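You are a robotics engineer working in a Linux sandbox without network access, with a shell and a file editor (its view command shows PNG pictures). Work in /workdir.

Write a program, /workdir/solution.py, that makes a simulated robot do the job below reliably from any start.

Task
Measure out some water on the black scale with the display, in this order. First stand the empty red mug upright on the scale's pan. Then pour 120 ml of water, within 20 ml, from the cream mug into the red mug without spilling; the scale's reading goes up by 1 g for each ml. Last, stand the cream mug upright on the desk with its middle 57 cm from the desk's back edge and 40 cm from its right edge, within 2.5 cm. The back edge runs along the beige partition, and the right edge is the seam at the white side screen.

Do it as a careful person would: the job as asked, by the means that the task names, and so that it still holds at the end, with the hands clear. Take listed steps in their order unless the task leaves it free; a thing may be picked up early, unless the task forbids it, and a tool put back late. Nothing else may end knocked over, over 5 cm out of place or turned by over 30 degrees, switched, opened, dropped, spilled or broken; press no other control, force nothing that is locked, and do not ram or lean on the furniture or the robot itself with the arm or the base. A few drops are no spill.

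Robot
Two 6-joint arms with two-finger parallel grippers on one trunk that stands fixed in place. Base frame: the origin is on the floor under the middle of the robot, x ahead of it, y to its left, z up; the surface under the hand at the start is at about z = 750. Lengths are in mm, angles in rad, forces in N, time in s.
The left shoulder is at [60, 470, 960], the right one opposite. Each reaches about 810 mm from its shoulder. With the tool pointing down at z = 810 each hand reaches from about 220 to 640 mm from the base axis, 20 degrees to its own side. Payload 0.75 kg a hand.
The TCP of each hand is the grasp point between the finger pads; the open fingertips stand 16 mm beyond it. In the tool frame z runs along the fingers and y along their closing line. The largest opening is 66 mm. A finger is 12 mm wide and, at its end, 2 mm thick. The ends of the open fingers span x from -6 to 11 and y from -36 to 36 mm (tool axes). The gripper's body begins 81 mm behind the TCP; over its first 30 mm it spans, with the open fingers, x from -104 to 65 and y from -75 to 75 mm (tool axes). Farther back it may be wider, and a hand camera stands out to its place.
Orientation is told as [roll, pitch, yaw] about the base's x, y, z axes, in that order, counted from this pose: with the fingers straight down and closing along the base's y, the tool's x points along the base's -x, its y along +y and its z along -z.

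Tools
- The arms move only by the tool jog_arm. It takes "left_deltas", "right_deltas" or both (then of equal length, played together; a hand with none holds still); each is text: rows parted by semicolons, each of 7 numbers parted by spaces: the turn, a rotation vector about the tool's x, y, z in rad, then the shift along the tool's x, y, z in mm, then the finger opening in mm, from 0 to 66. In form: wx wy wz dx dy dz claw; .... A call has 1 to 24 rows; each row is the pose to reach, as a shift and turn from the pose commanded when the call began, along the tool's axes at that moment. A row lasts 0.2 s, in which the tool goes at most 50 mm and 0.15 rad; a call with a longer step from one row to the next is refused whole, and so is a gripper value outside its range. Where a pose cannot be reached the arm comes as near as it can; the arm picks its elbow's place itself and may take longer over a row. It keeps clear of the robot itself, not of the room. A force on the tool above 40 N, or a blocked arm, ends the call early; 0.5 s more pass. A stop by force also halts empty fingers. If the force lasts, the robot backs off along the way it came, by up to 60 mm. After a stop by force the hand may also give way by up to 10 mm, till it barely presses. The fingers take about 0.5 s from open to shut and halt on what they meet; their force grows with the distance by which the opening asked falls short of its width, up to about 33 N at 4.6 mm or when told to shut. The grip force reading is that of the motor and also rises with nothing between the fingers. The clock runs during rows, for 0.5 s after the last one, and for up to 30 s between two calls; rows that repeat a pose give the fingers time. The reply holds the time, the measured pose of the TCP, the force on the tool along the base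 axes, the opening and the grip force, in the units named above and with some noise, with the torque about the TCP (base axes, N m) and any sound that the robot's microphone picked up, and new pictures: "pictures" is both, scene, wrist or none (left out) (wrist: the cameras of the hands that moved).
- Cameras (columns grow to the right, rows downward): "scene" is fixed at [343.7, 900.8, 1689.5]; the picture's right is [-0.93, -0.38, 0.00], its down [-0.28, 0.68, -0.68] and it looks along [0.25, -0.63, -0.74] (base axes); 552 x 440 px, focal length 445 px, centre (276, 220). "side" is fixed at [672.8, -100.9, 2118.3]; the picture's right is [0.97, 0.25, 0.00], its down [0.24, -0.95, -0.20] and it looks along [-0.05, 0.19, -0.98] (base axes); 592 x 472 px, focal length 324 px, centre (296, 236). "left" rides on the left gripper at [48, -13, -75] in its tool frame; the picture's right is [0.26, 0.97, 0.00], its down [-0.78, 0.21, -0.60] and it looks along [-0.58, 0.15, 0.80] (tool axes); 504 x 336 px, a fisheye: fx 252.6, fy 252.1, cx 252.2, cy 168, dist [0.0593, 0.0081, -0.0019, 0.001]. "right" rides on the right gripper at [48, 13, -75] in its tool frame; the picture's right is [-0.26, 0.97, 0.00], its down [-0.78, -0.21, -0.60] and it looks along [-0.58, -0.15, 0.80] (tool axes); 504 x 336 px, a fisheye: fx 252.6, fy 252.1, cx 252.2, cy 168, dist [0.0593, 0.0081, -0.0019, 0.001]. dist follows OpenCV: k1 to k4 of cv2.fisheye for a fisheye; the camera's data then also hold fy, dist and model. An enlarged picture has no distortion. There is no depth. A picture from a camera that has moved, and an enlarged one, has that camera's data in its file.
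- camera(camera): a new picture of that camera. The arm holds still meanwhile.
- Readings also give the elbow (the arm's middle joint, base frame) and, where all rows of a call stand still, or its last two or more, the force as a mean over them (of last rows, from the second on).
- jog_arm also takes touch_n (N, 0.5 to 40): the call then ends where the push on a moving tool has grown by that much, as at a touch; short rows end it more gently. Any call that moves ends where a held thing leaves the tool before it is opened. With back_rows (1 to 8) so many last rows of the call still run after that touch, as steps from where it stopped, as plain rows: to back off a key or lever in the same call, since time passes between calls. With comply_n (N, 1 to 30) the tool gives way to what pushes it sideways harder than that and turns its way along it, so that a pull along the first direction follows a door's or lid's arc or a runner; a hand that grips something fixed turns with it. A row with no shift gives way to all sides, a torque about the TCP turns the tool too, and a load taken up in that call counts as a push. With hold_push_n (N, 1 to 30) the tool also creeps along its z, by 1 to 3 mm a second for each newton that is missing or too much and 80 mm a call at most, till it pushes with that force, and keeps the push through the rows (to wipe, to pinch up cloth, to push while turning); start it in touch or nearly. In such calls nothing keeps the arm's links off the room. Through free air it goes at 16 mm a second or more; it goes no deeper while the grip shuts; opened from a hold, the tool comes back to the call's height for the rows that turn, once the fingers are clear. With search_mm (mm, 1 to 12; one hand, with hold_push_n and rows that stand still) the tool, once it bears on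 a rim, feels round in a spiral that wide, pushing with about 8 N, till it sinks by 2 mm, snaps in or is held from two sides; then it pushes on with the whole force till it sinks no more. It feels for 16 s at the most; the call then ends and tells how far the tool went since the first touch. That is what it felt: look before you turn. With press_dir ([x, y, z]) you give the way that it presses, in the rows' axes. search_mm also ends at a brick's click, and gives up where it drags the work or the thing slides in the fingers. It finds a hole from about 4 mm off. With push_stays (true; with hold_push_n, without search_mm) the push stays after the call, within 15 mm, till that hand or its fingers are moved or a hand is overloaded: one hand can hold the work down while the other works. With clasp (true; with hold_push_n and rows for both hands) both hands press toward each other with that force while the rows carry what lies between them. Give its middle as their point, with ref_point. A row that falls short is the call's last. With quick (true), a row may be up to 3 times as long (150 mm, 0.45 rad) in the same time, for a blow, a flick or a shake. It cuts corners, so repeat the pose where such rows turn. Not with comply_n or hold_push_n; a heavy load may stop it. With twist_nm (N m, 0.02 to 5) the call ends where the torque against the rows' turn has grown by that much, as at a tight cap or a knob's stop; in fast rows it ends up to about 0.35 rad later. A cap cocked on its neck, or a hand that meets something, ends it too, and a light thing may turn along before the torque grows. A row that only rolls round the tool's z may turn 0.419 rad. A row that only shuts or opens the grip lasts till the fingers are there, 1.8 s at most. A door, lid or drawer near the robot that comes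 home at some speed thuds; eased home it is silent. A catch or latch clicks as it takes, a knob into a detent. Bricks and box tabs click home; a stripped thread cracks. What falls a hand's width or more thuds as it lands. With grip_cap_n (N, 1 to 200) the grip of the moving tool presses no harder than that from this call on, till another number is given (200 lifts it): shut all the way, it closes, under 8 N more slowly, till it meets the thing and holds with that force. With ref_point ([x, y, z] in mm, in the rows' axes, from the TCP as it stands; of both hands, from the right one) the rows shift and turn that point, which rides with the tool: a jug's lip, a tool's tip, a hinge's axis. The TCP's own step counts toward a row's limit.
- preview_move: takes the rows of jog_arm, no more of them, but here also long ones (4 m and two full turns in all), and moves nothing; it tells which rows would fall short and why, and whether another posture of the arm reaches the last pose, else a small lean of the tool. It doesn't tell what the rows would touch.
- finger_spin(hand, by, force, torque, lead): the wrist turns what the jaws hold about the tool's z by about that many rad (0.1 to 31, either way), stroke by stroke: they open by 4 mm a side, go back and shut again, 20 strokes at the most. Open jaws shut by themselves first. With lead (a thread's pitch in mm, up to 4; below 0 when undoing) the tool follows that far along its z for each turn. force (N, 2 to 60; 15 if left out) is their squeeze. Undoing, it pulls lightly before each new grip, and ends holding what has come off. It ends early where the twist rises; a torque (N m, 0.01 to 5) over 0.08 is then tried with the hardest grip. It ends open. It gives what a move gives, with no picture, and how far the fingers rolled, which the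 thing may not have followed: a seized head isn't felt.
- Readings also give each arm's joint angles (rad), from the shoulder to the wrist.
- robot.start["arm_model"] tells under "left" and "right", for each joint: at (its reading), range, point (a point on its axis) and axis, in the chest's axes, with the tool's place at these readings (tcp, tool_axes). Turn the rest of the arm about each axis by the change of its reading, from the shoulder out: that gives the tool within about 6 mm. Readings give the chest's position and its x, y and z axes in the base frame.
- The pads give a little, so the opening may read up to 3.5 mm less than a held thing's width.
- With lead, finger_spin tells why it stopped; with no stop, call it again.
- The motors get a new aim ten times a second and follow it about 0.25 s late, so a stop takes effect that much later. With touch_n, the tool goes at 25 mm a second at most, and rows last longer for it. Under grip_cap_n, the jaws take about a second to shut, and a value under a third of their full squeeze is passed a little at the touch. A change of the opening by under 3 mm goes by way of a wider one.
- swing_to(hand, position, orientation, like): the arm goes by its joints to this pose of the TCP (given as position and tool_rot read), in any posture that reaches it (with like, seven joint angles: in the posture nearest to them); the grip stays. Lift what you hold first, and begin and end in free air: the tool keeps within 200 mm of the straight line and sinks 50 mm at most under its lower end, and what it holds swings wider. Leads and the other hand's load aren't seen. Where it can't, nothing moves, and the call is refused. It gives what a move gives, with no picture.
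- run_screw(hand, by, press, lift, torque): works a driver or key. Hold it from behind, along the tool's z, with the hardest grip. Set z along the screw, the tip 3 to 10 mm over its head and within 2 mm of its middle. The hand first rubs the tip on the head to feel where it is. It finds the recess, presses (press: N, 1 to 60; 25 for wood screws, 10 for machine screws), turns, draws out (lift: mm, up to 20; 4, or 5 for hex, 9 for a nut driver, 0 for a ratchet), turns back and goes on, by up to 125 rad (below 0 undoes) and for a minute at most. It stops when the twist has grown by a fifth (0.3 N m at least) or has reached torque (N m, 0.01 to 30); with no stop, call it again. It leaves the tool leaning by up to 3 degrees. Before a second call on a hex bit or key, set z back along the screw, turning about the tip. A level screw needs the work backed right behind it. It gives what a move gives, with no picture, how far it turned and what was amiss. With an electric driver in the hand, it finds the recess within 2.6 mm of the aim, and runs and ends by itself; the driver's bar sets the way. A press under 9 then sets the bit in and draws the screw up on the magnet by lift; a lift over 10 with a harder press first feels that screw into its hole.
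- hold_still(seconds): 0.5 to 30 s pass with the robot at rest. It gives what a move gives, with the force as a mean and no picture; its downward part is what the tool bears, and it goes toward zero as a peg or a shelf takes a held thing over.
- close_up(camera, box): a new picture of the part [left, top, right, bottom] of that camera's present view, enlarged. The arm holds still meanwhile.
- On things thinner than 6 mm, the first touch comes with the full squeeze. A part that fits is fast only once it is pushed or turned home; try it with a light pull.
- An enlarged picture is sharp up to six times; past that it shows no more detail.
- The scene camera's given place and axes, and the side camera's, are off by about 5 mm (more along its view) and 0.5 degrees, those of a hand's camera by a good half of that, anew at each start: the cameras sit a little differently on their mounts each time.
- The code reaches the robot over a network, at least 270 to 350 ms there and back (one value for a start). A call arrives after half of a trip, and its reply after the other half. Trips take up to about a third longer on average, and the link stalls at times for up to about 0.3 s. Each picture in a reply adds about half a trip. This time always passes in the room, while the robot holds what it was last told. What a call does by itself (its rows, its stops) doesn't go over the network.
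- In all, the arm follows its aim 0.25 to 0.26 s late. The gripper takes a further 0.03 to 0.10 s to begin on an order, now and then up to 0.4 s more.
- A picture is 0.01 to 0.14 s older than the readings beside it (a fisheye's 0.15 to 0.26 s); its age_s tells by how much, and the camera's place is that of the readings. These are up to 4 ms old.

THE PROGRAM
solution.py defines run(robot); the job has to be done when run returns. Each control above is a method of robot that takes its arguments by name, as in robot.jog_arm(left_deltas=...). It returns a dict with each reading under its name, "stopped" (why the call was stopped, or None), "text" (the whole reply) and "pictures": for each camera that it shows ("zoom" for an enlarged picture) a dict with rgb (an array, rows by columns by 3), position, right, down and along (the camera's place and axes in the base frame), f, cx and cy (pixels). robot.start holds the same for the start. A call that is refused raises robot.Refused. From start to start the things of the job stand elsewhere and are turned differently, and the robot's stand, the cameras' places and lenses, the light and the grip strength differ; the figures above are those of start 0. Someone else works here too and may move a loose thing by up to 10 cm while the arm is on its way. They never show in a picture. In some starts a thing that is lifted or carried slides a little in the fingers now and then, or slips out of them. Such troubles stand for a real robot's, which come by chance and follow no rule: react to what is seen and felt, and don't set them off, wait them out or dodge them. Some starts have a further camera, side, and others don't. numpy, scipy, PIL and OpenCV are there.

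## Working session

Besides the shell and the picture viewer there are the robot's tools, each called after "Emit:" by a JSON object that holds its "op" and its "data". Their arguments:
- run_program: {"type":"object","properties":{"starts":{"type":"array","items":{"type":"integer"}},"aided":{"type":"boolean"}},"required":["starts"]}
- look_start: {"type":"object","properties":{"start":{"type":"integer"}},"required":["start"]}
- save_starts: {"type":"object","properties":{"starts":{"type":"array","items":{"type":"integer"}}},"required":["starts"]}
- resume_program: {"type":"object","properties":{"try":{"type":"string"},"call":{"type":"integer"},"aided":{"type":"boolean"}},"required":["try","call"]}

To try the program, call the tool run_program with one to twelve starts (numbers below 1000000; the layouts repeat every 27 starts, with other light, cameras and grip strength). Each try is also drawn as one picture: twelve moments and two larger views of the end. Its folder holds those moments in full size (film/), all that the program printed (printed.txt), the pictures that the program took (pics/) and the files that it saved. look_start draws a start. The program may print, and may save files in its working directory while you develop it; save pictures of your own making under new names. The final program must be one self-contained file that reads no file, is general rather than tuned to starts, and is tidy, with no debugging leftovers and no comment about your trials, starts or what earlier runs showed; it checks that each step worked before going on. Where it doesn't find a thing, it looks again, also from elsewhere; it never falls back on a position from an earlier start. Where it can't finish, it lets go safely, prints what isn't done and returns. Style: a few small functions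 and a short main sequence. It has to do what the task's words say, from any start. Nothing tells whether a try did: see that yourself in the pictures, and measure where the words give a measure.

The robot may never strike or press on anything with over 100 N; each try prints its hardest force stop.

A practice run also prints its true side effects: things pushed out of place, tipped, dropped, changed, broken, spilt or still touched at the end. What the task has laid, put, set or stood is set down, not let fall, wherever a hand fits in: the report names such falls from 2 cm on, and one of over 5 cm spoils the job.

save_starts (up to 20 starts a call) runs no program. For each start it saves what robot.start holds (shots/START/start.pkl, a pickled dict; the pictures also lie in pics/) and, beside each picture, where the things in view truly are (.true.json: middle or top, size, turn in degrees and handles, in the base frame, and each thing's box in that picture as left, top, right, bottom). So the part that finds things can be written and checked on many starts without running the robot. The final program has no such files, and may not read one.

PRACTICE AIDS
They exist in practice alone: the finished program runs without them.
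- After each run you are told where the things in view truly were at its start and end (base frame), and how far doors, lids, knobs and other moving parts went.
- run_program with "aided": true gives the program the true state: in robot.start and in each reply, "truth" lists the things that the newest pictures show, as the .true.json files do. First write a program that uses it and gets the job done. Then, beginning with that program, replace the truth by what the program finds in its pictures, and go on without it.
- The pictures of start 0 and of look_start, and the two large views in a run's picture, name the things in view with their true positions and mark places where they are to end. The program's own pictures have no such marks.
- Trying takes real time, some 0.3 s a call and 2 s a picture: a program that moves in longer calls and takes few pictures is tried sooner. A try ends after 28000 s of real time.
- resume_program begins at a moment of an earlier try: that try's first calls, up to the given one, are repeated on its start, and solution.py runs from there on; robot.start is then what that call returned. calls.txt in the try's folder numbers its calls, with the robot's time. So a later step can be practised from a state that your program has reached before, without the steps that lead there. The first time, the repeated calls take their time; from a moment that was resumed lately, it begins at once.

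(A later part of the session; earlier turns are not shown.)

```bash
cd /workdir; sed -n 1,200p runs/045_start178/trace.txt | cut -c1-250 | sed -n 20,100p
```

```text
[ 50 t=  102] route [[409, 29, 805], [603, 69, 805], [603, 69, 805]]
[ 55 t=  113] look sc le | scale sc [12  1  0]| red mug le [12  3  2] h-11 tilt 1.5/2 hold r35 bite11 lean-36 roll4 gap 8.1 raw 13| cream mug sc [9 0 0] h-5 | play l [ 0.  -0.1 -0.1  0.1 -0.1  0. ]
[ 55 t=  113] SET red mug [603.4  68.8 767.7] handle 0 skew 0
[ 56 t=  117] settle left [619.  100.2 863.2] [-1.3 -0.4 -1. ] [-0.   0.4  0.1] elbow 1.01 M 1.27
[ 64 t=  130] look sc le | scale sc [12  1  0]| red mug sc [13  0  0] h5| cream mug  [9 0 0] h-5 | play l [0. 0. 0. 0. 0. 0.]
[ 65 t=  130] look sc | scale sc [12  1  0]| red mug sc [13  0  0] h5| cream mug  [9 0 0] h-5
[ 68 t=  135] display left (0, np.float32(0.0))
[ 69 t=  135] display scene (300, np.float32(0.9376512))
[ 72 t=  139] display left (0, np.float32(0.0))
[ 73 t=  139] display scene (300, np.float32(0.93691725))
[ 73 t=  139] WEIGH 300
[ 80 t=  155] look sc le | scale lesc [12  0  0]| red mug lesc [13  0  0] h5| cream mug lesc [9 0 0] h-5 | play l [ 0.   0.   0.  -0.2  0.1 -0.2]
[ 85 t=  167] look sc ri | scale risc [12  0  0]| red mug scri [13  0  0] h5| cream mug risc [9 0 0] h-5 | play r [-0.   0.   0.   0.2  0.1  0.1]
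[ 87 t=  173] look sc | scale sc [12  1  0]| red mug sc [13  0  0] h5| cream mug sc [9 0 0] h-5
[ 92 t=  185] look sc ri | scale risc [12  0 -1]| red mug risc [13  0  0] h5| cream mug risc [10 -1  0] h-0 | play r [-0.   0.1  0.   0.2  0.2  0. ]
[ 96 t=  191] look sc ri | scale risc [12  0 -1]| red mug scri [13  0  0] h5| cream mug risc [9 0 1] h-5 | play r [-0.   0.1  0.   0.3  0.  -0. ]
[ 96 t=  191] TAKE cream right [ 487.8 -169.1  823. ] lean 15 facing 50 grip-handle -89
[ 97 t=  194] settle right [ 487.8 -169.1  865. ] [0.2 0.9 0. ] [ 0.1 -0.   0. ] elbow 1.5 M 0.86
[100 t=  201] lifted [-1.6  1.2 33.8] M 1.15
[103 t=  203] look sc ri | scale sc [12  1 -1]| red mug sc [13  0  0] h5| cream mug scri [ 8 -2 -2] h-7 tilt 2.9/2 hold r34 bite22 lean-13 roll4 gap 4.2 raw 18 | play r [ 0.2  0.3  0.1 -0.7  0.3 -0.2]
[103 t=  203] route [[513, -195, 787], [398, -32, 787], [398, -32, 787]]
[107 t=  210] look sc ri | scale sc [12  1 -1]| red mug risc [13  0  0] h5| cream mug scri [7 1 0] h-7 tilt 0.8/1 hold r34 bite22 lean-13 roll3 gap 4.2 raw 21 | play r [ 0.4  0.   0.1 -0.3 -0.1  1.1]
[107 t=  210] SET cream mug [397.9 -31.7 749.8] handle -110 skew 0
[108 t=  214] settle right [364.7 -23.3 834.9] [-0.9 -1.2 -1.2] [-0.4 -0.   0.1] elbow 1.36 M 1.21
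[116 t=  227] look sc ri | scale risc [12  0 -1]| red mug risc [13  0  0] h5| cream mug risc [9 0 0] h-3 | play r [ 0.1  0.1  0.   0.1 -0.1  0.1]
[116 t=  227] relay True inf
[123 t=  246] look sc le | scale sc [12  0 -1]| red mug sc [13  0  0] h5| cream mug le [7 2 0] h-3 | play l [-0. -0.  0. -0.  0.  0.]
[127 t=  252] look sc le | scale sc [12  0 -1]| red mug sc [13  0  0] h5| cream mug lesc [9 1 1] h-3 | play l [-0.   0.   0.   0.  -0.1  0. ]
[127 t=  252] TAKE cream left [359.6 -31.1 823.1] lean 45 facing -105 grip-handle -75
[128 t=  255] settle left [359.6 -31.1 865.1] [ 0.4 -1.2  1.3] [-0.4 -0.2 -0.2] elbow 1.42 M 0.94
[131 t=  262] lifted [ 0.9  2.3 31.7] M 1.25
[134 t=  264] look sc le | scale sc [12  0 -1]| red mug sc [13  0  0] h5| cream mug scle [ 9 -6 -6] h6 tilt 3.2/6 hold r28 bite9 lean43 roll-16 gap 9.0 raw 9 | play l [-0.5 -0.  -0.1 -0.5 -1.  -0.1]
[134 t=  264] route [[391, -38, 787], [454, 31, 787], [454, 31, 787]]
[142 t=  282] look sc le ri | scale sc [12  0 -1]| red mug scri [13  0  0] h5| cream mug scleri [13  1  0] h7 tilt 9.4/9 hold r37 bite12 lean38 roll2 gap 8.4 raw 11 | play l [-0.   0.1 -0.1  0.6 -0.6  0.1] | play r [ 0.  -0.   0.   0.1  0.2  0. ]
[144 t=  291] settle left [562.1   8.7 965.2] [ 0.6  0.5 -0.8] [ 0.5 -0.2 -0.1] elbow 1.09 M 1.4
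[149 t=  295] look sc le ri | scale risc [12  0 -1]| red mug risc [13  0  0] h5| cream mug leri [18  4 -2] h22 tilt 37.1/37 hold r37 bite8 lean27 roll-0 gap 4.8 raw 6 | play l [ 0.2  0.2 -0.2  0.2 -0.2 -0.1] | play r [ 0.  -0.   0.   0.1  0.1 -0.1]
[150 t=  299] settle left [566.8   7.8 969.2] [-1.   0.   2.1] [ 0.3 -0.5 -0.5] elbow 0.75 M 1.45
[155 t=  303] look sc le ri | scale scri [12  0 -1]| red mug risc [13  1  1] h5| cream mug leri [17  8 -1] h21 tilt 33.0/33 hold r36 bite10 lean23 roll4 gap 4.8 raw 8 | play l [ 0.3  0.2 -0.2  0.2 -0.6 -0.3] | play r [ 0.  -0.  -0.   0.1  0.1 -0.1]
[157 t=  308] !!! Mishap the left arm did not get there (stopped in row 6 (left hand): the force on the tool passed its limit at 40 N (the readings are from after the stop); the commanded pose is now the measured one)
[161 t=  320] !!! Mishap the left arm did not get there (stopped in row 4 (left hand): the force on the tool passed its limit at 40 N (the readings are from after the stop); the commanded pose is now the measured one)
[162 t=  322] route [[434, 47, 787], [398, -31, 787], [398, -31, 770]]
[165 t=  330] SET cream mug [398.  -31.  750.1] handle -105 skew 0
[166 t=  333] settle left [362.4 -23.3 847.1] [-0.7 -0.1  1.1] [-0.2  0.1 -0.1] elbow 1.17 M 1.3
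[174 t=  352] look sc | scale sc [12  0 -1]| red mug sc [13  0  1] h5| cream mug sc [9 2 1] h-3
[177 t=  356] display left (0, np.float32(0.0))
[178 t=  356] display scene (300, np.float32(0.9444655))
[181 t=  360] display left (0, np.float32(0.0))
[182 t=  360] display scene (300, np.float32(0.94249195))
[182 t=  360] WEIGH 300
[187 t=  372] look sc le | scale sc [12  0 -1]| red mug sc [13  0  1] h5| cream mug le [8 3 1] h-3 | play l [-0. -0. -0.  0.  0.  0.]
[191 t=  378] look sc le | scale sc [12  0 -1]| red mug sc [13  0  1] h5| cream mug scle [9 2 1] h-3 | play l [-0.  0.  0.  0. -0.  0.]
[191 t=  378] TAKE cream left [360.  -22.3 823.1] lean 45 facing -110 grip-handle -55
[192 t=  381] settle left [360.  -22.3 865.1] [-1.1  0.   0.4] [-0.2  0.2  0. ] elbow 1.4 M 0.94
[195 t=  388] lifted [ 0.5  1.3 32.5] M 1.25
[198 t=  390] look sc le | scale sc [12  0 -1]| red mug sc [13  0  1] h5| cream mug scle [11 -1  0] h12 tilt 8.3/9 hold r33 bite13 lean37 roll2 gap 8.1 raw 14 | play l [ 0.   0.  -0.2  0.4 -0.5 -0.2]
[198 t=  390] route [[386, -39, 805], [495, 49, 805], [495, 49, 838]]
[207 t=  409] look sc le ri | scale sc [12  0 -1]| red mug risc [13  0  1] h5| cream mug scleri [15  0  0] h12 tilt 2.4/1 hold r36 bite12 lean34 roll0 gap 7.8 raw 13 | play l [ 0.   0.  -0.1  1.1 -0.4  0.3] | play r [ 0.  -0.   0.  -0.1  0.2 -0.1]
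[209 t=  417] settle left [574.4   2.8 964.9] [-0.   1.2  0.3] [ 0.4 -0.4 -0.2] elbow 1.05 M 1.42
[214 t=  421] look sc le ri | scale scri [12  0 -1]| red mug risc [13  1  1] h5| cream mug leri [17  4 -1] h13 tilt 31.7/32 hold r35 bite10 lean35 roll0 gap 7.6 raw 9 | play l [ 0.2  0.2 -0.2  0.6 -0.4 -0.1] | play r [ 0.  -0.  -0.   0.1  0.1 -0.1]
[214 t=  421] BURST 48.0 67.0
[220 t=  432] look sc le ri | scale scri [12  0 -1]| red mug risc [13  1  1] h5| cream mug leri [17  3 -1] h17 tilt 41.1/42 hold r33 bite9 lean33 roll4 gap 7.3 raw 7 | play l [ 0.4  0.2 -0.3  0.1 -0.  -0.2] | play r [ 0.  -0.   0.   0.1  0.1 -0.1]
[220 t=  432] reached 62.0
[223 t=  436] display right (377, np.float32(0.9468346))
[226 t=  440] display right (377, np.float32(0.947282))
[226 t=  440] WEIGH 377
[227 t=  443] settle left [586.5   4.5 960.1] [ 1.6  1.9 -0.5] [ 0.6 -0.7  0.3] elbow 1.06 M 1.39
[232 t=  447] look sc le ri | scale scri [12  0 -1]| red mug risc [13  1  1] h5| cream mug leri [17  5 -1] h17 tilt 41.4/43 hold r33 bite9 lean33 roll4 gap 7.0 raw 7 | play l [ 0.3  0.2 -0.2  0.  -0.  -0.2] | play r [ 0.  -0.   0.   0.1  0.1 -0.1]
[232 t=  447] BURST 62.0 69.4
[238 t=  457] look sc le ri | scale scri [12  0 -1]| red mug risc [13  1  1] h5| cream mug leri [22  3 -5] h13 tilt 53.5/50 hold r40 bite4 lean39 roll-6 gap 7.0 raw 10 | play l [-0.3 -0.3 -0.1  0.2 -0.6 -0. ] | play r [-0.  -0.   0.   0.1  0.1  0.2]
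[238 t=  457] reached 69.4
[241 t=  462] display right (423, np.float32(0.94272107))
[244 t=  466] display right (423, np.float32(0.94015896))
[244 t=  466] WEIGH 423
[248 t=  486] route [[492, 48, 805], [504, -45, 805], [504, -45, 787]]
[254 t=  496] look sc le | scale sc [12  0 -1]| red mug sc [13  0  1] h5| cream mug scle [16 -1  0] h19 tilt 11.0/10 hold r36 bite9 lean28 roll-1 gap 6.4 raw 10 | play l [ 0.  -0.  -0.   0.9  0.2  0.2]
[254 t=  496] SET cream mug [503.5 -45.5 749.8] handle -90 skew 0
[256 t=  502] settle left [470.1 -57.7 847.5] [-1.2  0.4 -0.2] [0.  0.3 0.1] elbow 0.79 M 1.39
[264 t=  514] look sc le | scale sc [12  0 -1]| red mug sc [13  0  1] h5| cream mug lesc [9 2 0] h-0 | play l [ 0.  -0.1 -0.   0.3 -0.   0. ]
[268 t=  524] look sc | scale sc [12  0 -1]| red mug sc [13  0  1] h5| cream mug sc [10 -1  0] h-0
[269 t=  524] look sc | scale sc [12  0 -1]| red mug sc [13  0  1] h5| cream mug sc [10 -1  0] h-0
[269 t=  524] END poured 123 mark [503.5 -55.  749.8]
```

```bash
cd /workdir; for f in $(grep -l "left the tool" runs/*/printed.txt); do d=$(dirname $f); [ -f $d/trace.txt ] || continue; echo "== $d"; awk '/TAKE/{t=$0} /tilt/{l=$0} /route/{r=$0} /left the tool/{print t; print l; print r; n=3; next} n>0 && /look/{print "   after: " $0; n=0}' $d/trace.txt | sed -e 's/| scale[^|]*//' -e 's/| play.*//' | cut -c1-210; done
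```

```text
== runs/021_start5

[ 32 t=   53] look sc si ri | red sisc [ 6 -4  1] h-2| cream scsi [ 5 -7  0] h1 tilt 0.9/0 hold [59.5  0.  76.8] gap 20.2 


[ 32 t=   53] look sc si ri | red sisc [ 6 -4  1] h-2| cream scsi [ 5 -7  0] h1 tilt 0.9/0 hold [59.5  0.  76.8] gap 20.2 

== runs/028_start12
[353 t=  659] TAKE cream left [427.5  95.6 823.2] lean 38 facing -95 grip-handle -118
[361 t=  671] look sc si le | red mug sisc [1 1 2] h2| cream mug lesisc [ 4  0 -1] h10 tilt 11.7/13 hold r36 bite16 lean26 roll1 gap 6.2 
[330 t=  621] route [[439, 107, 787], [464, 102, 787], [464, 102, 787]]
   after: [375 t=  702] look sc si le | red mug sisc [1 1 2] h2| cream mug sc [ 5 -1  1] h11 
[461 t=  866] TAKE cream left [422.1  94.  823.2] lean 30 facing -85 grip-handle -69
[469 t=  879] look sc si le | red mug sisc [1 1 2] h2| cream mug lesisc [ 0 -2  0] h-3 tilt 1.8/2 hold r36 bite19 lean28 roll5 gap 8.0 
[438 t=  828] route [[437, 122, 787], [464, 102, 787], [464, 102, 787]]
   after: [482 t=  909] look sc si le | red mug sisc [2 1 2] h2| cream mug lesc [ 2 -3  1] h1 
[489 t=  922] TAKE cream left [345.8  85.2 821.1] lean 45 facing -100 grip-handle -78
[505 t=  958] look sc si le | red mug sisc [2 1 2] h2| cream mug lesisc [11 -7  5] h24 tilt 20.2/22 hold r35 bite5 lean53 roll-7 gap 3.6 
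[505 t=  958] route [[434, 124, 885], [464, 102, 885], [464, 102, 787]]
== runs/028_start7
[344 t=  645] TAKE cream left [324.5  98.5 823.2] lean 38 facing -100 grip-handle -108
[352 t=  657] look sc si le | red mug scsi [ 1 -1  1] h2| cream mug sclesi [ 2 -1  2] h3 tilt 7.4/6 hold r40 bite6 lean39 roll-6 gap 3.5 
[321 t=  606] route [[340, 109, 787], [361, 103, 787], [361, 103, 787]]
   after: [368 t=  692] look sc si le | red mug sisc [ 1 -1  1] h2| cream mug sisc [ 1 -1  1] h4 
== runs/032_start90
[364 t=  778] TAKE cream right [419.  -51.2 823. ] lean 30 facing 25 grip-handle 111
[375 t=  797] look sc ri | red mug sc [ 9 -4  1] h-7| cream mug scri [ 8 -9  0] h14 tilt 7.4/8 hold r38 bite-15 lean33 roll-2 gap 3.4 raw -14 
[371 t=  790] route [[398, -23, 787], [507, -56, 787], [507, -56, 787]]
   after: [385 t=  820] look sc | red mug sc [ 9 -4  1] h-7| cream mug sc [ 7 -3  1] h-6
== runs/032_start95
[ 94 t=  195] TAKE cream left [436.5 106.9 823. ] lean 15 facing -85 grip-handle -61
[101 t=  207] look sc le | red mug  [4 7 0] h0| cream mug scle [ 7  4 -3] h7 tilt 11.7/13 hold r40 bite-13 lean22 roll-9 gap 3.9 raw -14 
[ 47 t=   98] route [[268, 177, 787], [326, 378, 787], [326, 378, 787]]
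   after: [112 t=  232] look sc | red mug sc [4 7 0] h0| cream mug sc [2 6 1] h-4
== runs/033_start110
[139 t=  285] TAKE cream right [ 255.3 -159.1  823.1] lean 0 facing 66 grip-handle -126
[146 t=  298] look sc ri | red mug sc [ 9 -2  1] h2| cream mug scri [ 6 -4  0] h-4 tilt 1.7/0 hold r37 bite-22 lean-2 roll1 gap 0.0 raw -22 
[ 88 t=  182] route [[539, -175, 787], [282, -184, 787], [282, -184, 787]]
   after: [155 t=  317] look sc | red mug sc [ 9 -2  1] h2| cream mug sc [ 7 -2  1] h1
== runs/033_start90
[ 43 t=   92] TAKE red left [424.8  20.7 823. ] lean 45 facing -20 grip-handle -105
[ 50 t=  105] look sc le | red mug scle [8 0 1] h-13 tilt 3.8/4 hold r32 bite15 lean-40 roll9 gap 9.4 raw 13| cream mug sc [ 7 -5  1] h-0 
[ 50 t=  105] route [[414, -9, 805], [591, 75, 805], [591, 75, 805]]
   after: [ 60 t=  128] look sc | red mug  [111  84  34] h13 tilt 0.0/89 hold r32 bite15 lean-40 roll9 gap | cream mug sc [ 7 -4  1] h-0
== runs/036_start148
[ 44 t=   92] TAKE red left [329.9 144.9 823.1] lean 0 facing -90 grip-handle 84
[ 51 t=  104] look sc le | red mug scle [4 8 0] h2 tilt 1.2/1 hold r36 bite21 lean-1 roll-1 gap 4.0 raw 20| cream mug sc [4 8 1] h-0 
[ 51 t=  104] route [[295, 151, 805], [400, 329, 805], [400, 329, 805]]
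   after: [ 60 t=  125] look sc | red mug sc [4 8 0] h0| cream mug sc [4 8 1] h-0
== runs/038_start189
[164 t=  302] TAKE cream left [403.8  13.1 822.8] lean 45 facing -90 grip-handle -90
[172 t=  315] look sc si le | red mug sisc [11  6  1] h2| cream mug scsile [14  3 -1] h18 tilt 9.3/9 hold r36 bite15 lean36 roll2 gap 7.4 raw 13 
[172 t=  315] route [[435, 3, 805], [554, 120, 805], [554, 120, 839]]
   after: [183 t=  341] look sc si | red mug sisc [10  6  1] h2| cream mug sisc [10  5  1] h4
[202 t=  370] TAKE cream left [470.6  46.9 823.1] lean 45 facing -77 grip-handle -105
[210 t=  384] look sc si le | red mug sisc [11  6  1] h2| cream mug scsile [12  7  2] h11 tilt 2.9/5 hold r36 bite18 lean44 roll2 gap 9.0 raw 19 
[210 t=  384] route [[500, 60, 787], [522, 107, 787], [522, 107, 787]]
   after: [220 t=  407] look sc si | red mug sisc [10  6  1] h2| cream mug scsi [9 4 1] h-1
== runs/040_start194
[ 50 t=  101] TAKE red left [382.2 174.5 823. ] lean 0 facing -35 grip-handle 116
[ 57 t=  113] look sc le | red mug scle [2 4 1] h7 tilt 1.9/1 hold r35 bite22 lean0 roll1 gap 3.5 raw 22| cream mug lesc [4 3 0] h-5 
[ 57 t=  113] route [[401, 205, 805], [404, 392, 805], [404, 392, 805]]
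   after: [ 66 t=  133] look sc | red mug sc [5 6 0] h-2| cream mug sc [4 2 0] h-5
== runs/040_start196
[ 84 t=  152] TAKE cream left [460.2  41.  823. ] lean 30 facing -70 grip-handle -59
[ 56 t=  108] look sc le | red mug scle [9 7 2] h-7 tilt 1.5/1 hold r35 bite16 lean0 roll-1 gap 3.4 raw 15| cream mug sc [11  3  0] h-0 
[ 51 t=   99] route [[374, 155, 805], [379, 324, 805], [379, 324, 805]]
   after: [ 96 t=  180] look sc | red mug sc [9 6 0] h3| cream mug sc [11  3  1] h2
== runs/041_start217
[184 t=  366] TAKE cream left [354.3 -40.1 823.1] lean 45 facing -95 grip-handle -85
[154 t=  310] look sc le | red mug sc [7 6 1] h3| cream mug le [15 -1  2] h30 tilt 2.6/3 hold r40 bite-10 lean46 roll-7 gap 4.8 raw -10 
[122 t=  246] route [[564, -122, 787], [391, -35, 787], [391, -35, 787]]
   after: [197 t=  395] look sc | red mug sc [7 6 1] h3| cream mug  [21  2  0] h58
== runs/043_start1004
[ 63 t=  112] TAKE red left [291.8 197.4 823.1] lean 0 facing -50 grip-handle 106
[ 71 t=  126] look sc si le | red mug sile [1 5 0] h11 tilt 6.0/6 hold r36 bite9 lean-6 roll-3 gap 4.6 raw 8| cream mug sisc [ 6 23  0] h-175 
[ 71 t=  126] route [[321, 213, 805], [404, 395, 805], [404, 395, 805]]
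   after: [ 82 t=  148] look sc si | red mug si [3 6 1] h2| cream mug sisc [ 5 23  0] h-170
== runs/045_start217
[ 43 t=   92] TAKE red left [382.3  -4.7 823. ] lean 38 facing -90 grip-handle 153
[ 50 t=  103] look sc le | red mug scle [ 7  9 -3] h11 tilt 6.2/6 hold r38 bite16 lean31 roll5 gap 8.1 raw 14| cream mug sc [7 2 1] h-5 
[ 50 t=  103] route [[423, -8, 805], [581, 89, 805], [581, 89, 805]]
   after: [ 59 t=  124] look sc | red mug  [28 18  2] h29 tilt 0.0/41 hold r38 bite16 lean31 roll5 gap | cream mug sc [7 3 1] h-5
```

Emit:
{"op": "run_program", "data": {"starts": [1024,1025,1026,1027,1028,1029,1030,1031,1032,1033,1034,1035]}}

```text
start 1024: the program ran to its end; ended at 294 s after 166 calls; force stops 0; side effects: none; picture: runs/047_start1024/film.png
truly, at the start (base frame, mm): mug middle [234.0, 198.0, 797.0], turned -47.0 degrees; post scale pan top [447.0, 320.0, 768.0], turned -90.0 degrees; mug middle [406.0, 82.0, 797.0], turned -90.0 degrees; spare desk top [510.0, 360.0, 750.0], turned -90.0 degrees; front right aerial middle [620.0, -597.0, 820.0], turned to -16.2 degrees (shut 0.0, open -75.0); network plug middle [626.0, -521.0, 779.0], turned -99.0 degrees; router power plug middle [648.0, -427.0, 777.0], turned -99.0 degrees; sticky note middle [690.0, -484.0, 814.0], turned -88.0 degrees; front left aerial middle [682.0, -346.0, 799.0], turned to 63.7 degrees (shut 0.0, open 75.0); post scale tare button middle [343.0, 265.0, 769.0], slid to -0.0 (shut 0.0, open 2.0); post scale middle [429.0, 320.0, 759.0], turned -90.0 degrees; right aerial middle [708.0, -638.0, 824.0], turned to -5.1 degrees (shut 0.0, open -75.0); left aerial middle [753.0, -414.0, 835.0], turned to -11.8 degrees (shut 0.0, open -75.0);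 wireless router middle [742.0, -514.0, 782.0], turned -99.0 degrees; lid middle [500.0, 760.0, 960.0], turned -90.0 degrees
truly, at the end (base frame, mm): mug middle [466.0, 318.0, 815.0], turned -5.0 degrees; post scale pan top [447.0, 320.0, 768.0], turned -90.0 degrees; mug middle [335.0, 143.0, 797.0], turned -74.0 degrees; spare desk top [510.0, 360.0, 750.0], turned -90.0 degrees; post scale tare button middle [343.0, 265.0, 769.0], slid to -0.0 (shut 0.0, open 2.0); lid middle [500.0, 760.0, 960.0], turned -90.0 degrees; microfibre cloth middle [301.0, 679.0, 753.0], its own corners [[123.0, 833.0, 743.0], [148.0, 511.0, 754.0], [470.0, 531.0, 753.0], [444.0, 853.0, 755.0]], 100% lying open; post scale middle [429.0, 320.0, 759.0], turned -90.0 degrees
truly, parts that move: front right aerial turns from 0 (shut) to -75 (open) degrees: -16.2 at the start, -16.2 to -16.2 on the way, -16.2 at the end; front left aerial turns from 0 (shut) to 75 (open) degrees: 63.7 at the start, 63.7 to 63.7 on the way, 63.7 at the end; post scale tare button slides from 0 (shut) to 2 (open) mm: -0 at the start, -0 to -0 on the way, -0 at the end; right aerial turns from 0 (shut) to -75 (open) degrees: -5.1 at the start, -5.1 to -5.1 on the way, -5.1 at the end; left aerial turns from 0 (shut) to -75 (open) degrees: -11.8 at the start, -11.8 to -11.8 on the way, -11.8 at the end
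Done: standing the red mug on the scale.
Done: pouring 120 ml (111 ml weighed).
Done: standing the cream mug on its mark.

start 1025: the program ran to its end; ended at 347 s after 205 calls; force stops 0; side effects: none; picture: runs/047_start1025/film.png
truly, at the start (base frame, mm): mug middle [271.0, 143.0, 797.0], turned -56.0 degrees; post scale pan top [398.0, 383.0, 768.0], turned -90.0 degrees; mug middle [480.0, 11.0, 797.0], turned -90.0 degrees; spare desk top [510.0, 360.0, 750.0], turned -90.0 degrees; usb stick middle [240.0, -20.0, 754.0], turned -50.0 degrees; eraser middle [410.0, 23.0, 756.0], turned -90.0 degrees; post scale middle [380.0, 383.0, 759.0], turned -90.0 degrees; post scale tare button middle [294.0, 328.0, 769.0], slid to -0.0 (shut 0.0, open 2.0); lid middle [500.0, 760.0, 960.0], turned -90.0 degrees; microfibre cloth middle [301.0, 679.0, 753.0], its own corners [[124.0, 833.0, 743.0], [148.0, 511.0, 754.0], [470.0, 531.0, 753.0], [444.0, 853.0, 755.0]], 100% lying open; water bottle middle [500.0, 760.0, 856.0], turned -90.0 degrees
truly, at the end (base frame, mm): mug middle [418.0, 387.0, 815.0], turned 15.0 degrees; post scale pan top [398.0, 383.0, 768.0], turned -90.0 degrees; mug middle [337.0, 146.0, 797.0], turned -54.0 degrees; spare desk top [510.0, 360.0, 750.0], turned -90.0 degrees; post scale tare button middle [294.0, 328.0, 769.0], slid to -0.0 (shut 0.0, open 2.0); post scale middle [380.0, 383.0, 759.0], turned -90.0 degrees; lid middle [500.0, 760.0, 960.0], turned -90.0 degrees; microfibre cloth middle [301.0, 679.0, 753.0], its own corners [[124.0, 833.0, 743.0], [148.0, 511.0, 754.0], [470.0, 531.0, 753.0], [444.0, 853.0, 755.0]], 100% lying open
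truly, parts that move: post scale tare button slides from 0 (shut) to 2 (open) mm: -0 at the start, -0 to -0 on the way, -0 at the end; front left aerial turns from 0 (shut) to 75 (open) degrees: 63.7 at the start, 63.7 to 63.7 on the way, 63.7 at the end
Trying again, since the red mug is sliding out of the fingers.
Done: standing the red mug on the scale.
Done: pouring 120 ml (109 ml weighed).
Done: standing the cream mug on its mark.

start 1026: the program ran to its end; ended at 435 s after 253 calls; force stops 0; side effects: none; picture: runs/047_start1026/film.png
truly, at the start (base frame, mm): mug middle [470.0, 107.0, 797.0], turned -16.0 degrees; post scale pan top [672.0, 134.0, 768.0], turned -135.0 degrees; mug middle [545.0, -117.0, 797.0], turned -135.0 degrees; spare desk top [827.0, 36.0, 750.0], turned -135.0 degrees; usb stick middle [368.0, -42.0, 754.0], turned -95.0 degrees; eraser middle [426.0, -129.0, 756.0], turned -135.0 degrees; post scale tare button middle [559.0, 169.0, 769.0], slid to -0.0 (shut 0.0, open 2.0); post scale middle [659.0, 147.0, 759.0], turned -135.0 degrees
truly, at the end (base frame, mm): mug middle [672.0, 152.0, 815.0], turned 30.0 degrees; post scale pan top [672.0, 134.0, 768.0], turned -135.0 degrees; mug middle [561.0, 8.0, 797.0], turned -58.0 degrees; spare desk top [827.0, 36.0, 750.0], turned -135.0 degrees; router power plug middle [368.0, -618.0, 777.0], turned -144.0 degrees; front right aerial middle [229.0, -719.0, 820.0], turned to -16.2 degrees (shut 0.0, open -75.0); sticky note middle [358.0, -689.0, 814.0], turned -133.0 degrees; network plug middle [287.0, -669.0, 779.0], turned -144.0 degrees; front left aerial middle [450.0, -585.0, 799.0], turned to 63.7 degrees (shut 0.0, open 75.0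); wi-fi button middle [309.0, -725.0, 814.0], slid to -0.0 (shut 0.0, open 2.0); pairing button middle [286.0, -742.0, 814.0], slid to -0.0 (shut 0.0, open 2.0); left aerial middle [452.0, -684.0, 835.0], turned to -11.8 degrees (shut 0.0, open -75.0); rear left aerial middle [485.0, -706.0, 824.0], turned to -0.4 degrees (shut 0.0, open 75.0); wireless router middle [374.0, -746.0, 782.0], turned -144.0 degrees; right aerial middle [262.0, -811.0, 824.0], turned to -5.1 degrees (shut 0.0, open -75.0)
truly, parts that move: post scale tare button slides from 0 (shut) to 2 (open) mm: -0 at the start, -0 to -0 on the way, -0 at the end; front right aerial turns from 0 (shut) to -75 (open) degrees: -16.2 at the start, -16.2 to -16.2 on the way, -16.2 at the end; router power button slides from 0 (shut) to 2 (open) mm: -0 at the start, -0 to -0 on the way, -0 at the end; front left aerial turns from 0 (shut) to 75 (open) degrees: 63.7 at the start, 63.7 to 63.7 on the way, 63.7 at the end; wi-fi button slides from 0 (shut) to 2 (open) mm: -0 at the start, -0 to -0 on the way, -0 at the end; left aerial turns from 0 (shut) to -75 (open) degrees: -11.8 at the start, -11.8 to -11.8 on the way, -11.8 at the end; pairing button slides from 0 (shut) to 2 (open) mm: -0 at the start, -0 to -0 on the way, -0 at the end; rear left aerial turns from 0 (shut) to 75 (open) degrees: -0.4 at the start, -0.4 to -0.4 on the way, -0.4 at the end
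Done: standing the red mug on the scale.
Done: pouring 120 ml (127 ml weighed).
Done: standing the cream mug on its mark.

start 1027: the program ran to its end; ended at 423 s after 240 calls; force stops 0; side effects: none; picture: runs/047_start1027/film.png
truly, at the start (base frame, mm): mug middle [425.0, 11.0, 797.0], turned 39.0 degrees; post scale pan top [592.0, 73.0, 768.0], turned -135.0 degrees; mug middle [528.0, -158.0, 797.0], turned -135.0 degrees; spare desk top [757.0, -35.0, 750.0], turned -135.0 degrees; usb stick middle [297.0, -113.0, 754.0], turned -95.0 degrees; eraser middle [346.0, -190.0, 756.0], turned -135.0 degrees; post scale tare button middle [479.0, 108.0, 769.0], slid to -0.0 (shut 0.0, open 2.0); post scale middle [579.0, 86.0, 759.0], turned -135.0 degrees
truly, at the end (base frame, mm): mug middle [582.0, 99.0, 815.0], turned 69.0 degrees; post scale pan top [592.0, 73.0, 768.0], turned -135.0 degrees; mug middle [488.0, -64.0, 797.0], turned -77.0 degrees; spare desk top [757.0, -35.0, 750.0], turned -135.0 degrees; front left aerial middle [379.0, -656.0, 799.0], turned to 63.7 degrees (shut 0.0, open 75.0); router power plug middle [298.0, -689.0, 777.0], turned -144.0 degrees; sticky note middle [287.0, -760.0, 814.0], turned -133.0 degrees; left aerial middle [382.0, -755.0, 835.0], turned to -11.8 degrees (shut 0.0, open -75.0); network plug middle [216.0, -740.0, 779.0], turned -144.0 degrees; front right aerial middle [158.0, -789.0, 820.0], turned to -16.2 degrees (shut 0.0, open -75.0); wi-fi button middle [238.0, -796.0, 814.0], slid to -0.0 (shut 0.0, open 2.0); pairing button middle [216.0, -813.0, 814.0], slid to -0.0 (shut 0.0, open 2.0); rear left aerial middle [414.0, -777.0, 824.0], turned to -0.4 degrees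 (shut 0.0, open 75.0); eraser middle [346.0, -190.0, 756.0], turned -135.0 degrees
truly, parts that move: post scale tare button slides from 0 (shut) to 2 (open) mm: -0 at the start, -0 to -0 on the way, -0 at the end; front left aerial turns from 0 (shut) to 75 (open) degrees: 63.7 at the start, 63.7 to 63.7 on the way, 63.7 at the end; router power button slides from 0 (shut) to 2 (open) mm: -0 at the start, -0 to -0 on the way, -0 at the end; left aerial turns from 0 (shut) to -75 (open) degrees: -11.8 at the start, -11.8 to -11.8 on the way, -11.8 at the end; wi-fi button slides from 0 (shut) to 2 (open) mm: -0 at the start, -0 to -0 on the way, -0 at the end; front right aerial turns from 0 (shut) to -75 (open) degrees: -16.2 at the start, -16.2 to -16.2 on the way, -16.2 at the end; rear left aerial turns from 0 (shut) to 75 (open) degrees: -0.4 at the start, -0.4 to -0.4 on the way, -0.4 at the end; pairing button slides from 0 (shut) to 2 (open) mm: -0 at the start, -0 to -0 on the way, -0 at the end
Done: standing the red mug on the scale.
Done: pouring 120 ml (129 ml weighed).
Done: standing the cream mug on its mark.

start 1028: the program ran to its end; ended at 421 s after 246 calls; force stops 0; side effects: none; picture: runs/047_start1028/film.png
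truly, at the start (base frame, mm): mug middle [382.0, 31.0, 797.0], turned 73.0 degrees; post scale pan top [612.0, 53.0, 768.0], turned -135.0 degrees; mug middle [513.0, -187.0, 797.0], turned -135.0 degrees; spare desk top [757.0, -35.0, 750.0], turned -135.0 degrees; post scale tare button middle [499.0, 88.0, 769.0], slid to -0.0 (shut 0.0, open 2.0); eraser middle [366.0, -210.0, 756.0], turned -135.0 degrees; usb stick middle [297.0, -113.0, 754.0], turned -95.0 degrees; post scale middle [599.0, 66.0, 759.0], turned -135.0 degrees
truly, at the end (base frame, mm): mug middle [599.0, 73.0, 815.0], turned 92.0 degrees; post scale pan top [612.0, 53.0, 768.0], turned -135.0 degrees; mug middle [486.0, -66.0, 797.0], turned -84.0 degrees; spare desk top [757.0, -35.0, 750.0], turned -135.0 degrees; front left aerial middle [379.0, -656.0, 799.0], turned to 63.7 degrees (shut 0.0, open 75.0); router power plug middle [298.0, -689.0, 777.0], turned -144.0 degrees; sticky note middle [287.0, -760.0, 814.0], turned -133.0 degrees; left aerial middle [382.0, -755.0, 835.0], turned to -11.8 degrees (shut 0.0, open -75.0); network plug middle [216.0, -740.0, 779.0], turned -144.0 degrees; eraser middle [366.0, -210.0, 756.0], turned -135.0 degrees; wi-fi button middle [238.0, -796.0, 814.0], slid to -0.0 (shut 0.0, open 2.0); front right aerial middle [158.0, -789.0, 820.0], turned to -16.2 degrees (shut 0.0, open -75.0); rear left aerial middle [414.0, -777.0, 824.0], turned to -0.4 degrees (shut 0.0, open 75.0)
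truly, parts that move: post scale tare button slides from 0 (shut) to 2 (open) mm: -0 at the start, -0 to -0 on the way, -0 at the end; front left aerial turns from 0 (shut) to 75 (open) degrees: 63.7 at the start, 63.7 to 63.7 on the way, 63.7 at the end; left aerial turns from 0 (shut) to -75 (open) degrees: -11.8 at the start, -11.8 to -11.8 on the way, -11.8 at the end; front right aerial turns from 0 (shut) to -75 (open) degrees: -16.2 at the start, -16.2 to -16.2 on the way, -16.2 at the end; rear left aerial turns from 0 (shut) to 75 (open) degrees: -0.4 at the start, -0.4 to -0.4 on the way, -0.4 at the end; pairing button slides from 0 (shut) to 2 (open) mm: -0 at the start, -0 to -0 on the way, -0 at the end; wi-fi button slides from 0 (shut) to 2 (open) mm: -0 at the start, -0 to -0 on the way, -0 at the end
Done: standing the red mug on the scale.
Done: pouring 120 ml (123 ml weighed).
Done: standing the cream mug on its mark.

start 1029: the program ran to its end; ended at 305 s after 178 calls; force stops 0; side effects: none; picture: runs/047_start1029/film.png
truly, at the start (base frame, mm): mug middle [224.0, 181.0, 797.0], turned -139.0 degrees; post scale pan top [429.0, 370.0, 768.0], turned -90.0 degrees; mug middle [334.0, 101.0, 797.0], turned -90.0 degrees; spare desk top [510.0, 410.0, 750.0], turned -90.0 degrees; front right aerial middle [620.0, -547.0, 820.0], turned to -16.2 degrees (shut 0.0, open -75.0); network plug middle [626.0, -471.0, 779.0], turned -99.0 degrees; sticky note middle [690.0, -434.0, 814.0], turned -88.0 degrees; router power plug middle [648.0, -377.0, 777.0], turned -99.0 degrees; right aerial middle [708.0, -588.0, 824.0], turned to -5.1 degrees (shut 0.0, open -75.0); front left aerial middle [682.0, -296.0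, 799.0], turned to 63.7 degrees (shut 0.0, open 75.0); post scale middle [411.0, 370.0, 759.0], turned -90.0 degrees; post scale tare button middle [325.0, 315.0, 769.0], slid to -0.0 (shut 0.0, open 2.0); lid middle [500.0, 810.0, 960.0], turned -90.0 degrees; left aerial middle [753.0, -364.0, 835.0], turned to -11.8 degrees (shut 0.0, open -75.0); wireless router middle [742.0, -464.0, 782.0], turned -99.0 degrees; adapter lead plug middle [711.0, -627.0, 763.0], turned -149.0 degrees
truly, at the end (base frame, mm): mug middle [417.0, 371.0, 815.0], turned 165.0 degrees; post scale pan top [429.0, 370.0, 768.0], turned -90.0 degrees; mug middle [333.0, 193.0, 797.0], turned -73.0 degrees; spare desk top [510.0, 410.0, 750.0], turned -90.0 degrees; post scale tare button middle [325.0, 315.0, 769.0], slid to -0.0 (shut 0.0, open 2.0); post scale middle [411.0, 370.0, 759.0], turned -90.0 degrees; microfibre cloth middle [301.0, 729.0, 753.0], its own corners [[123.0, 883.0, 743.0], [148.0, 561.0, 754.0], [470.0, 581.0, 753.0], [444.0, 903.0, 755.0]], 100% lying open; lid middle [500.0, 810.0, 960.0], turned -90.0 degrees
truly, parts that move: front right aerial turns from 0 (shut) to -75 (open) degrees: -16.2 at the start, -16.2 to -16.2 on the way, -16.2 at the end; right aerial turns from 0 (shut) to -75 (open) degrees: -5.1 at the start, -5.1 to -5.1 on the way, -5.1 at the end; front left aerial turns from 0 (shut) to 75 (open) degrees: 63.7 at the start, 63.7 to 63.7 on the way, 63.7 at the end; post scale tare button slides from 0 (shut) to 2 (open) mm: -0 at the start, -0 to -0 on the way, -0 at the end; left aerial turns from 0 (shut) to -75 (open) degrees: -11.8 at the start, -11.8 to -11.8 on the way, -11.8 at the end
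Done: standing the red mug on the scale.
Done: pouring 120 ml (111 ml weighed).
Done: standing the cream mug on its mark.

start 1030: the program ran to its end; ended at 474 s after 270 calls; force stops 0; side effects: none; picture: runs/047_start1030/film.png
truly, at the start (base frame, mm): mug middle [327.0, 119.0, 797.0], turned -136.0 degrees; post scale pan top [537.0, 320.0, 768.0], turned -90.0 degrees; mug middle [480.0, 1.0, 797.0], turned -90.0 degrees; spare desk top [610.0, 360.0, 750.0], turned -90.0 degrees; usb stick middle [340.0, -20.0, 754.0], turned -50.0 degrees; eraser middle [549.0, -40.0, 756.0], turned -90.0 degrees; post scale tare button middle [433.0, 265.0, 769.0], slid to -0.0 (shut 0.0, open 2.0)
truly, at the end (base frame, mm): mug middle [522.0, 322.0, 815.0], turned 179.0 degrees; post scale pan top [537.0, 320.0, 768.0], turned -90.0 degrees; mug middle [430.0, 144.0, 797.0], turned -78.0 degrees; spare desk top [610.0, 360.0, 750.0], turned -90.0 degrees; microfibre cloth middle [401.0, 679.0, 753.0], its own corners [[224.0, 833.0, 743.0], [248.0, 511.0, 754.0], [570.0, 531.0, 753.0], [544.0, 853.0, 755.0]], 100% lying open; post scale tare button middle [433.0, 265.0, 769.0], slid to -0.0 (shut 0.0, open 2.0)
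truly, parts that move: post scale tare button slides from 0 (shut) to 2 (open) mm: -0 at the start, -0 to -0 on the way, -0 at the end
Trying again, since the cream mug is sliding out of the fingers.
Trying again, since the cream mug is sliding out of the fingers.
Trying again, since the left arm did not get there (stopped in row 4 (left hand): the held thing left the tool; the commanded pose is now the measured one).
Done: standing the red mug on the scale.
Done: pouring 120 ml (114 ml weighed).
Done: standing the cream mug on its mark.

start 1031: the program ran to its end; ended at 307 s after 184 calls; force stops 0; side effects: none; picture: runs/047_start1031/film.png
truly, at the start (base frame, mm): mug middle [296.0, 177.0, 797.0], turned 122.0 degrees; post scale pan top [398.0, 390.0, 768.0], turned -90.0 degrees; mug middle [344.0, 32.0, 797.0], turned -90.0 degrees; spare desk top [510.0, 360.0, 750.0], turned -90.0 degrees; post scale tare button middle [294.0, 335.0, 769.0], slid to -0.0 (shut 0.0, open 2.0); post scale middle [380.0, 390.0, 759.0], turned -90.0 degrees; front right aerial middle [620.0, -597.0, 820.0], turned to -16.2 degrees (shut 0.0, open -75.0); network plug middle [626.0, -521.0, 779.0], turned -99.0 degrees; router power plug middle [648.0, -427.0, 777.0], turned -99.0 degrees; sticky note middle [690.0, -484.0, 814.0], turned -88.0 degrees; front left aerial middle [682.0, -346.0, 799.0], turned to 63.7 degrees (shut 0.0, open 75.0); right aerial middle [708.0, -638.0, 824.0], turned to -5.1 degrees (shut 0.0, open -75.0); left aerial middle [753.0, -414.0, 835.0], turned to -11.8 degrees (shut 0.0, open -75.0); microfibre cloth middle [301.0, 679.0, 753.0], its own corners [[123.0, 833.0, 743.0], [148.0, 511.0, 754.0],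 [470.0, 531.0, 753.0], [444.0, 853.0, 755.0]], 100% lying open; wireless router middle [742.0, -514.0, 782.0], turned -99.0 degrees; lid middle [500.0, 760.0, 960.0], turned -90.0 degrees
truly, at the end (base frame, mm): mug middle [383.0, 393.0, 815.0], turned 166.0 degrees; post scale pan top [398.0, 390.0, 768.0], turned -90.0 degrees; mug middle [336.0, 147.0, 797.0], turned -61.0 degrees; spare desk top [510.0, 360.0, 750.0], turned -90.0 degrees; post scale tare button middle [294.0, 335.0, 769.0], slid to -0.0 (shut 0.0, open 2.0); post scale middle [380.0, 390.0, 759.0], turned -90.0 degrees
truly, parts that move: post scale tare button slides from 0 (shut) to 2 (open) mm: -0 at the start, -0 to -0 on the way, -0 at the end; front right aerial turns from 0 (shut) to -75 (open) degrees: -16.2 at the start, -16.2 to -16.2 on the way, -16.2 at the end; front left aerial turns from 0 (shut) to 75 (open) degrees: 63.7 at the start, 63.7 to 63.7 on the way, 63.7 at the end; right aerial turns from 0 (shut) to -75 (open) degrees: -5.1 at the start, -5.1 to -5.1 on the way, -5.1 at the end; left aerial turns from 0 (shut) to -75 (open) degrees: -11.8 at the start, -11.8 to -11.8 on the way, -11.8 at the end
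Done: standing the red mug on the scale.
Done: pouring 120 ml (124 ml weighed).
Done: standing the cream mug on its mark.

start 1032: the program ran to its end; ended at 311 s after 185 calls; force stops 0; side effects: none; picture: runs/047_start1032/film.png
truly, at the start (base frame, mm): mug middle [337.0, 93.0, 797.0], turned 85.0 degrees; post scale pan top [415.0, 320.0, 768.0], turned -90.0 degrees; mug middle [493.0, 11.0, 797.0], turned -90.0 degrees; spare desk top [560.0, 360.0, 750.0], turned -90.0 degrees; post scale middle [397.0, 320.0, 759.0], turned -90.0 degrees; post scale tare button middle [311.0, 265.0, 769.0], slid to -0.0 (shut 0.0, open 2.0); usb stick middle [290.0, -20.0, 754.0], turned -50.0 degrees; eraser middle [427.0, -40.0, 756.0], turned -90.0 degrees
truly, at the end (base frame, mm): mug middle [407.0, 334.0, 815.0], turned 123.0 degrees; post scale pan top [415.0, 320.0, 768.0], turned -90.0 degrees; mug middle [389.0, 143.0, 797.0], turned -37.0 degrees; spare desk top [560.0, 360.0, 750.0], turned -90.0 degrees; post scale tare button middle [311.0, 265.0, 769.0], slid to -0.0 (shut 0.0, open 2.0); post scale middle [397.0, 320.0, 759.0], turned -90.0 degrees; microfibre cloth middle [351.0, 679.0, 753.0], its own corners [[174.0, 833.0, 743.0], [198.0, 511.0, 754.0], [520.0, 531.0, 753.0], [494.0, 853.0, 755.0]], 100% lying open; lid middle [550.0, 760.0, 960.0], turned -90.0 degrees
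truly, parts that move: post scale tare button slides from 0 (shut) to 2 (open) mm: -0 at the start, -0 to -0 on the way, -0 at the end; front left aerial turns from 0 (shut) to 75 (open) degrees: 63.7 at the start, 63.7 to 63.7 on the way, 63.7 at the end
Done: standing the red mug on the scale.
Done: pouring 120 ml (127 ml weighed).
Done: standing the cream mug on its mark.

start 1033: the program ran to its end; ended at 283 s after 164 calls; force stops 0; side effects: none; picture: runs/047_start1033/film.png
truly, at the start (base frame, mm): mug middle [344.0, 138.0, 797.0], turned -143.0 degrees; post scale pan top [367.0, 320.0, 768.0], turned -90.0 degrees; mug middle [482.0, 38.0, 797.0], turned -90.0 degrees; spare desk top [510.0, 360.0, 750.0], turned -90.0 degrees; front right aerial middle [620.0, -597.0, 820.0], turned to -16.2 degrees (shut 0.0, open -75.0); network plug middle [626.0, -521.0, 779.0], turned -99.0 degrees; router power plug middle [648.0, -427.0, 777.0], turned -99.0 degrees; sticky note middle [690.0, -484.0, 814.0], turned -88.0 degrees; front left aerial middle [682.0, -346.0, 799.0], turned to 63.7 degrees (shut 0.0, open 75.0); post scale middle [349.0, 320.0, 759.0], turned -90.0 degrees; right aerial middle [708.0, -638.0, 824.0], turned to -5.1 degrees (shut 0.0, open -75.0); left aerial middle [753.0, -414.0, 835.0], turned to -11.8 degrees (shut 0.0, open -75.0); post scale tare button middle [263.0, 265.0, 769.0], slid to -0.0 (shut 0.0, open 2.0); wireless router middle [742.0, -514.0, 782.0], turned -99.0 degrees; lid middle [500.0, 760.0, 960.0], turned -90.0 degrees
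truly, at the end (base frame, mm): mug middle [352.0, 324.0, 815.0], turned 166.0 degrees; post scale pan top [367.0, 320.0, 768.0], turned -90.0 degrees; mug middle [333.0, 142.0, 797.0], turned -104.0 degrees; spare desk top [510.0, 360.0, 750.0], turned -90.0 degrees; post scale middle [349.0, 320.0, 759.0], turned -90.0 degrees; post scale tare button middle [263.0, 265.0, 769.0], slid to -0.0 (shut 0.0, open 2.0); lid middle [500.0, 760.0, 960.0], turned -90.0 degrees; microfibre cloth middle [301.0, 679.0, 753.0], its own corners [[123.0, 833.0, 743.0], [148.0, 511.0, 754.0], [470.0, 531.0, 753.0], [444.0, 853.0, 755.0]], 100% lying open
truly, parts that move: front right aerial turns from 0 (shut) to -75 (open) degrees: -16.2 at the start, -16.2 to -16.2 on the way, -16.2 at the end; front left aerial turns from 0 (shut) to 75 (open) degrees: 63.7 at the start, 63.7 to 63.7 on the way, 63.7 at the end; right aerial turns from 0 (shut) to -75 (open) degrees: -5.1 at the start, -5.1 to -5.1 on the way, -5.1 at the end; left aerial turns from 0 (shut) to -75 (open) degrees: -11.8 at the start, -11.8 to -11.8 on the way, -11.8 at the end; post scale tare button slides from 0 (shut) to 2 (open) mm: -0 at the start, -0 to -0 on the way, -0 at the end
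Done: standing the red mug on the scale.
Done: pouring 120 ml (114 ml weighed).
Done: standing the cream mug on its mark.

start 1034: the program ran to its end; ended at 323 s after 192 calls; force stops 0; side effects: none; picture: runs/047_start1034/film.png
truly, at the start (base frame, mm): mug middle [268.0, 150.0, 797.0], turned 103.0 degrees; post scale pan top [372.0, 320.0, 768.0], turned -90.0 degrees; mug middle [451.0, 67.0, 797.0], turned -90.0 degrees; spare desk top [560.0, 360.0, 750.0], turned -90.0 degrees; post scale middle [354.0, 320.0, 759.0], turned -90.0 degrees; front right aerial middle [670.0, -597.0, 820.0], turned to -16.2 degrees (shut 0.0, open -75.0); post scale tare button middle [268.0, 265.0, 769.0], slid to -0.0 (shut 0.0, open 2.0); network plug middle [676.0, -521.0, 779.0], turned -99.0 degrees; router power plug middle [698.0, -427.0, 777.0], turned -99.0 degrees; sticky note middle [740.0, -484.0, 814.0], turned -88.0 degrees; lid middle [550.0, 760.0, 960.0], turned -90.0 degrees; front left aerial middle [732.0, -346.0, 799.0], turned to 63.7 degrees (shut 0.0, open 75.0); microfibre cloth middle [351.0, 679.0, 753.0], its own corners [[173.0, 833.0, 743.0], [198.0, 511.0, 754.0], [520.0, 531.0, 753.0], [494.0, 853.0, 755.0]], 100% lying open
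truly, at the end (base frame, mm): mug middle [364.0, 333.0, 815.0], turned 121.0 degrees; post scale pan top [372.0, 320.0, 768.0], turned -90.0 degrees; mug middle [384.0, 146.0, 797.0], turned -66.0 degrees; spare desk top [560.0, 360.0, 750.0], turned -90.0 degrees; post scale middle [354.0, 320.0, 759.0], turned -90.0 degrees; post scale tare button middle [268.0, 265.0, 769.0], slid to -0.0 (shut 0.0, open 2.0); microfibre cloth middle [351.0, 679.0, 753.0], its own corners [[173.0, 833.0, 743.0], [198.0, 511.0, 754.0], [520.0, 531.0, 753.0], [494.0, 853.0, 755.0]], 100% lying open; lid middle [550.0, 760.0, 960.0], turned -90.0 degrees
truly, parts that move: front right aerial turns from 0 (shut) to -75 (open) degrees: -16.2 at the start, -16.2 to -16.2 on the way, -16.2 at the end; post scale tare button slides from 0 (shut) to 2 (open) mm: -0 at the start, -0 to -0 on the way, -0 at the end; front left aerial turns from 0 (shut) to 75 (open) degrees: 63.7 at the start, 63.7 to 63.7 on the way, 63.7 at the end
Done: standing the red mug on the scale.
Done: pouring 120 ml (133 ml weighed).
Done: standing the cream mug on its mark.

start 1035: the program ran to its end; ended at 1088 s after 608 calls; force stops 0; side effects: mug tipped; spilled 200 ml or g; mug was dropped, not set down; something was spilt; picture: runs/047_start1035/film.png
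truly, at the start (base frame, mm): mug middle [377.0, -2.0, 797.0], turned 163.0 degrees; post scale pan top [600.0, 64.0, 768.0], turned -135.0 degrees; mug middle [431.0, -127.0, 797.0], turned -135.0 degrees; spare desk top [757.0, -35.0, 750.0], turned -135.0 degrees; usb stick middle [297.0, -113.0, 754.0], turned -95.0 degrees; eraser middle [354.0, -199.0, 756.0], turned -135.0 degrees; post scale tare button middle [488.0, 99.0, 769.0], slid to -0.0 (shut 0.0, open 2.0)
truly, at the end (base frame, mm): mug middle [575.0, 93.0, 815.0], turned 113.0 degrees; post scale pan top [600.0, 64.0, 768.0], turned -135.0 degrees; mug middle [439.0, -86.0, 781.0], turned -6.0 degrees; spare desk top [757.0, -35.0, 750.0], turned -135.0 degrees; front left aerial middle [379.0, -656.0, 799.0], turned to 63.7 degrees (shut 0.0, open 75.0); router power plug middle [298.0, -689.0, 777.0], turned -144.0 degrees; sticky note middle [287.0, -760.0, 814.0], turned -133.0 degrees; left aerial middle [382.0, -755.0, 835.0], turned to -11.8 degrees (shut 0.0, open -75.0); eraser middle [378.0, -267.0, 756.0], turned 170.0 degrees; network plug middle [216.0, -740.0, 779.0], turned -144.0 degrees; wi-fi button middle [238.0, -796.0, 814.0], slid to -0.0 (shut 0.0, open 2.0); front right aerial middle [158.0, -789.0, 820.0], turned to -16.2 degrees (shut 0.0, open -75.0); rear left aerial middle [414.0, -777.0, 824.0], turned to -0.4 degrees (shut 0.0, open 75.0); pairing button middle [216.0, -813.0, 814.0], slid to -0.0 (shut 0.0, open 2.0)
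truly, parts that move: post scale tare button slides from 0 (shut) to 2 (open) mm: -0 at the start, -0 to -0 on the way, -0 at the end; front left aerial turns from 0 (shut) to 75 (open) degrees: 63.7 at the start, 63.7 to 63.7 on the way, 63.7 at the end; left aerial turns from 0 (shut) to -75 (open) degrees: -11.8 at the start, -11.8 to -11.8 on the way, -11.8 at the end; wi-fi button slides from 0 (shut) to 2 (open) mm: -0 at the start, -0 to -0 on the way, -0 at the end; front right aerial turns from 0 (shut) to -75 (open) degrees: -16.2 at the start, -16.2 to -16.2 on the way, -16.2 at the end; rear left aerial turns from 0 (shut) to 75 (open) degrees: -0.4 at the start, -0.4 to -0.4 on the way, -0.4 at the end; pairing button slides from 0 (shut) to 2 (open) mm: -0 at the start, -0 to -0 on the way, -0 at the end
Trying again, since the left arm did not get there (stopped in row 9 (left hand): the held thing left the tool; the commanded pose is now the measured one).
Trying again, since the fingers missed the rim of the cream mug.
Trying again, since the cream mug is not to be seen.
Trying again, since the fingers missed the rim of the cream mug.
Trying again, since the fingers missed the rim of the cream mug.
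Trying again, since the cream mug is not to be seen.
Trying again, since the fingers missed the rim of the cream mug.
Giving up, since the fingers missed the rim of the cream mug.
Done: standing the red mug on the scale.
Not done: pouring 120 ml (0 ml weighed).
Not done: standing the cream mug on its mark.
```

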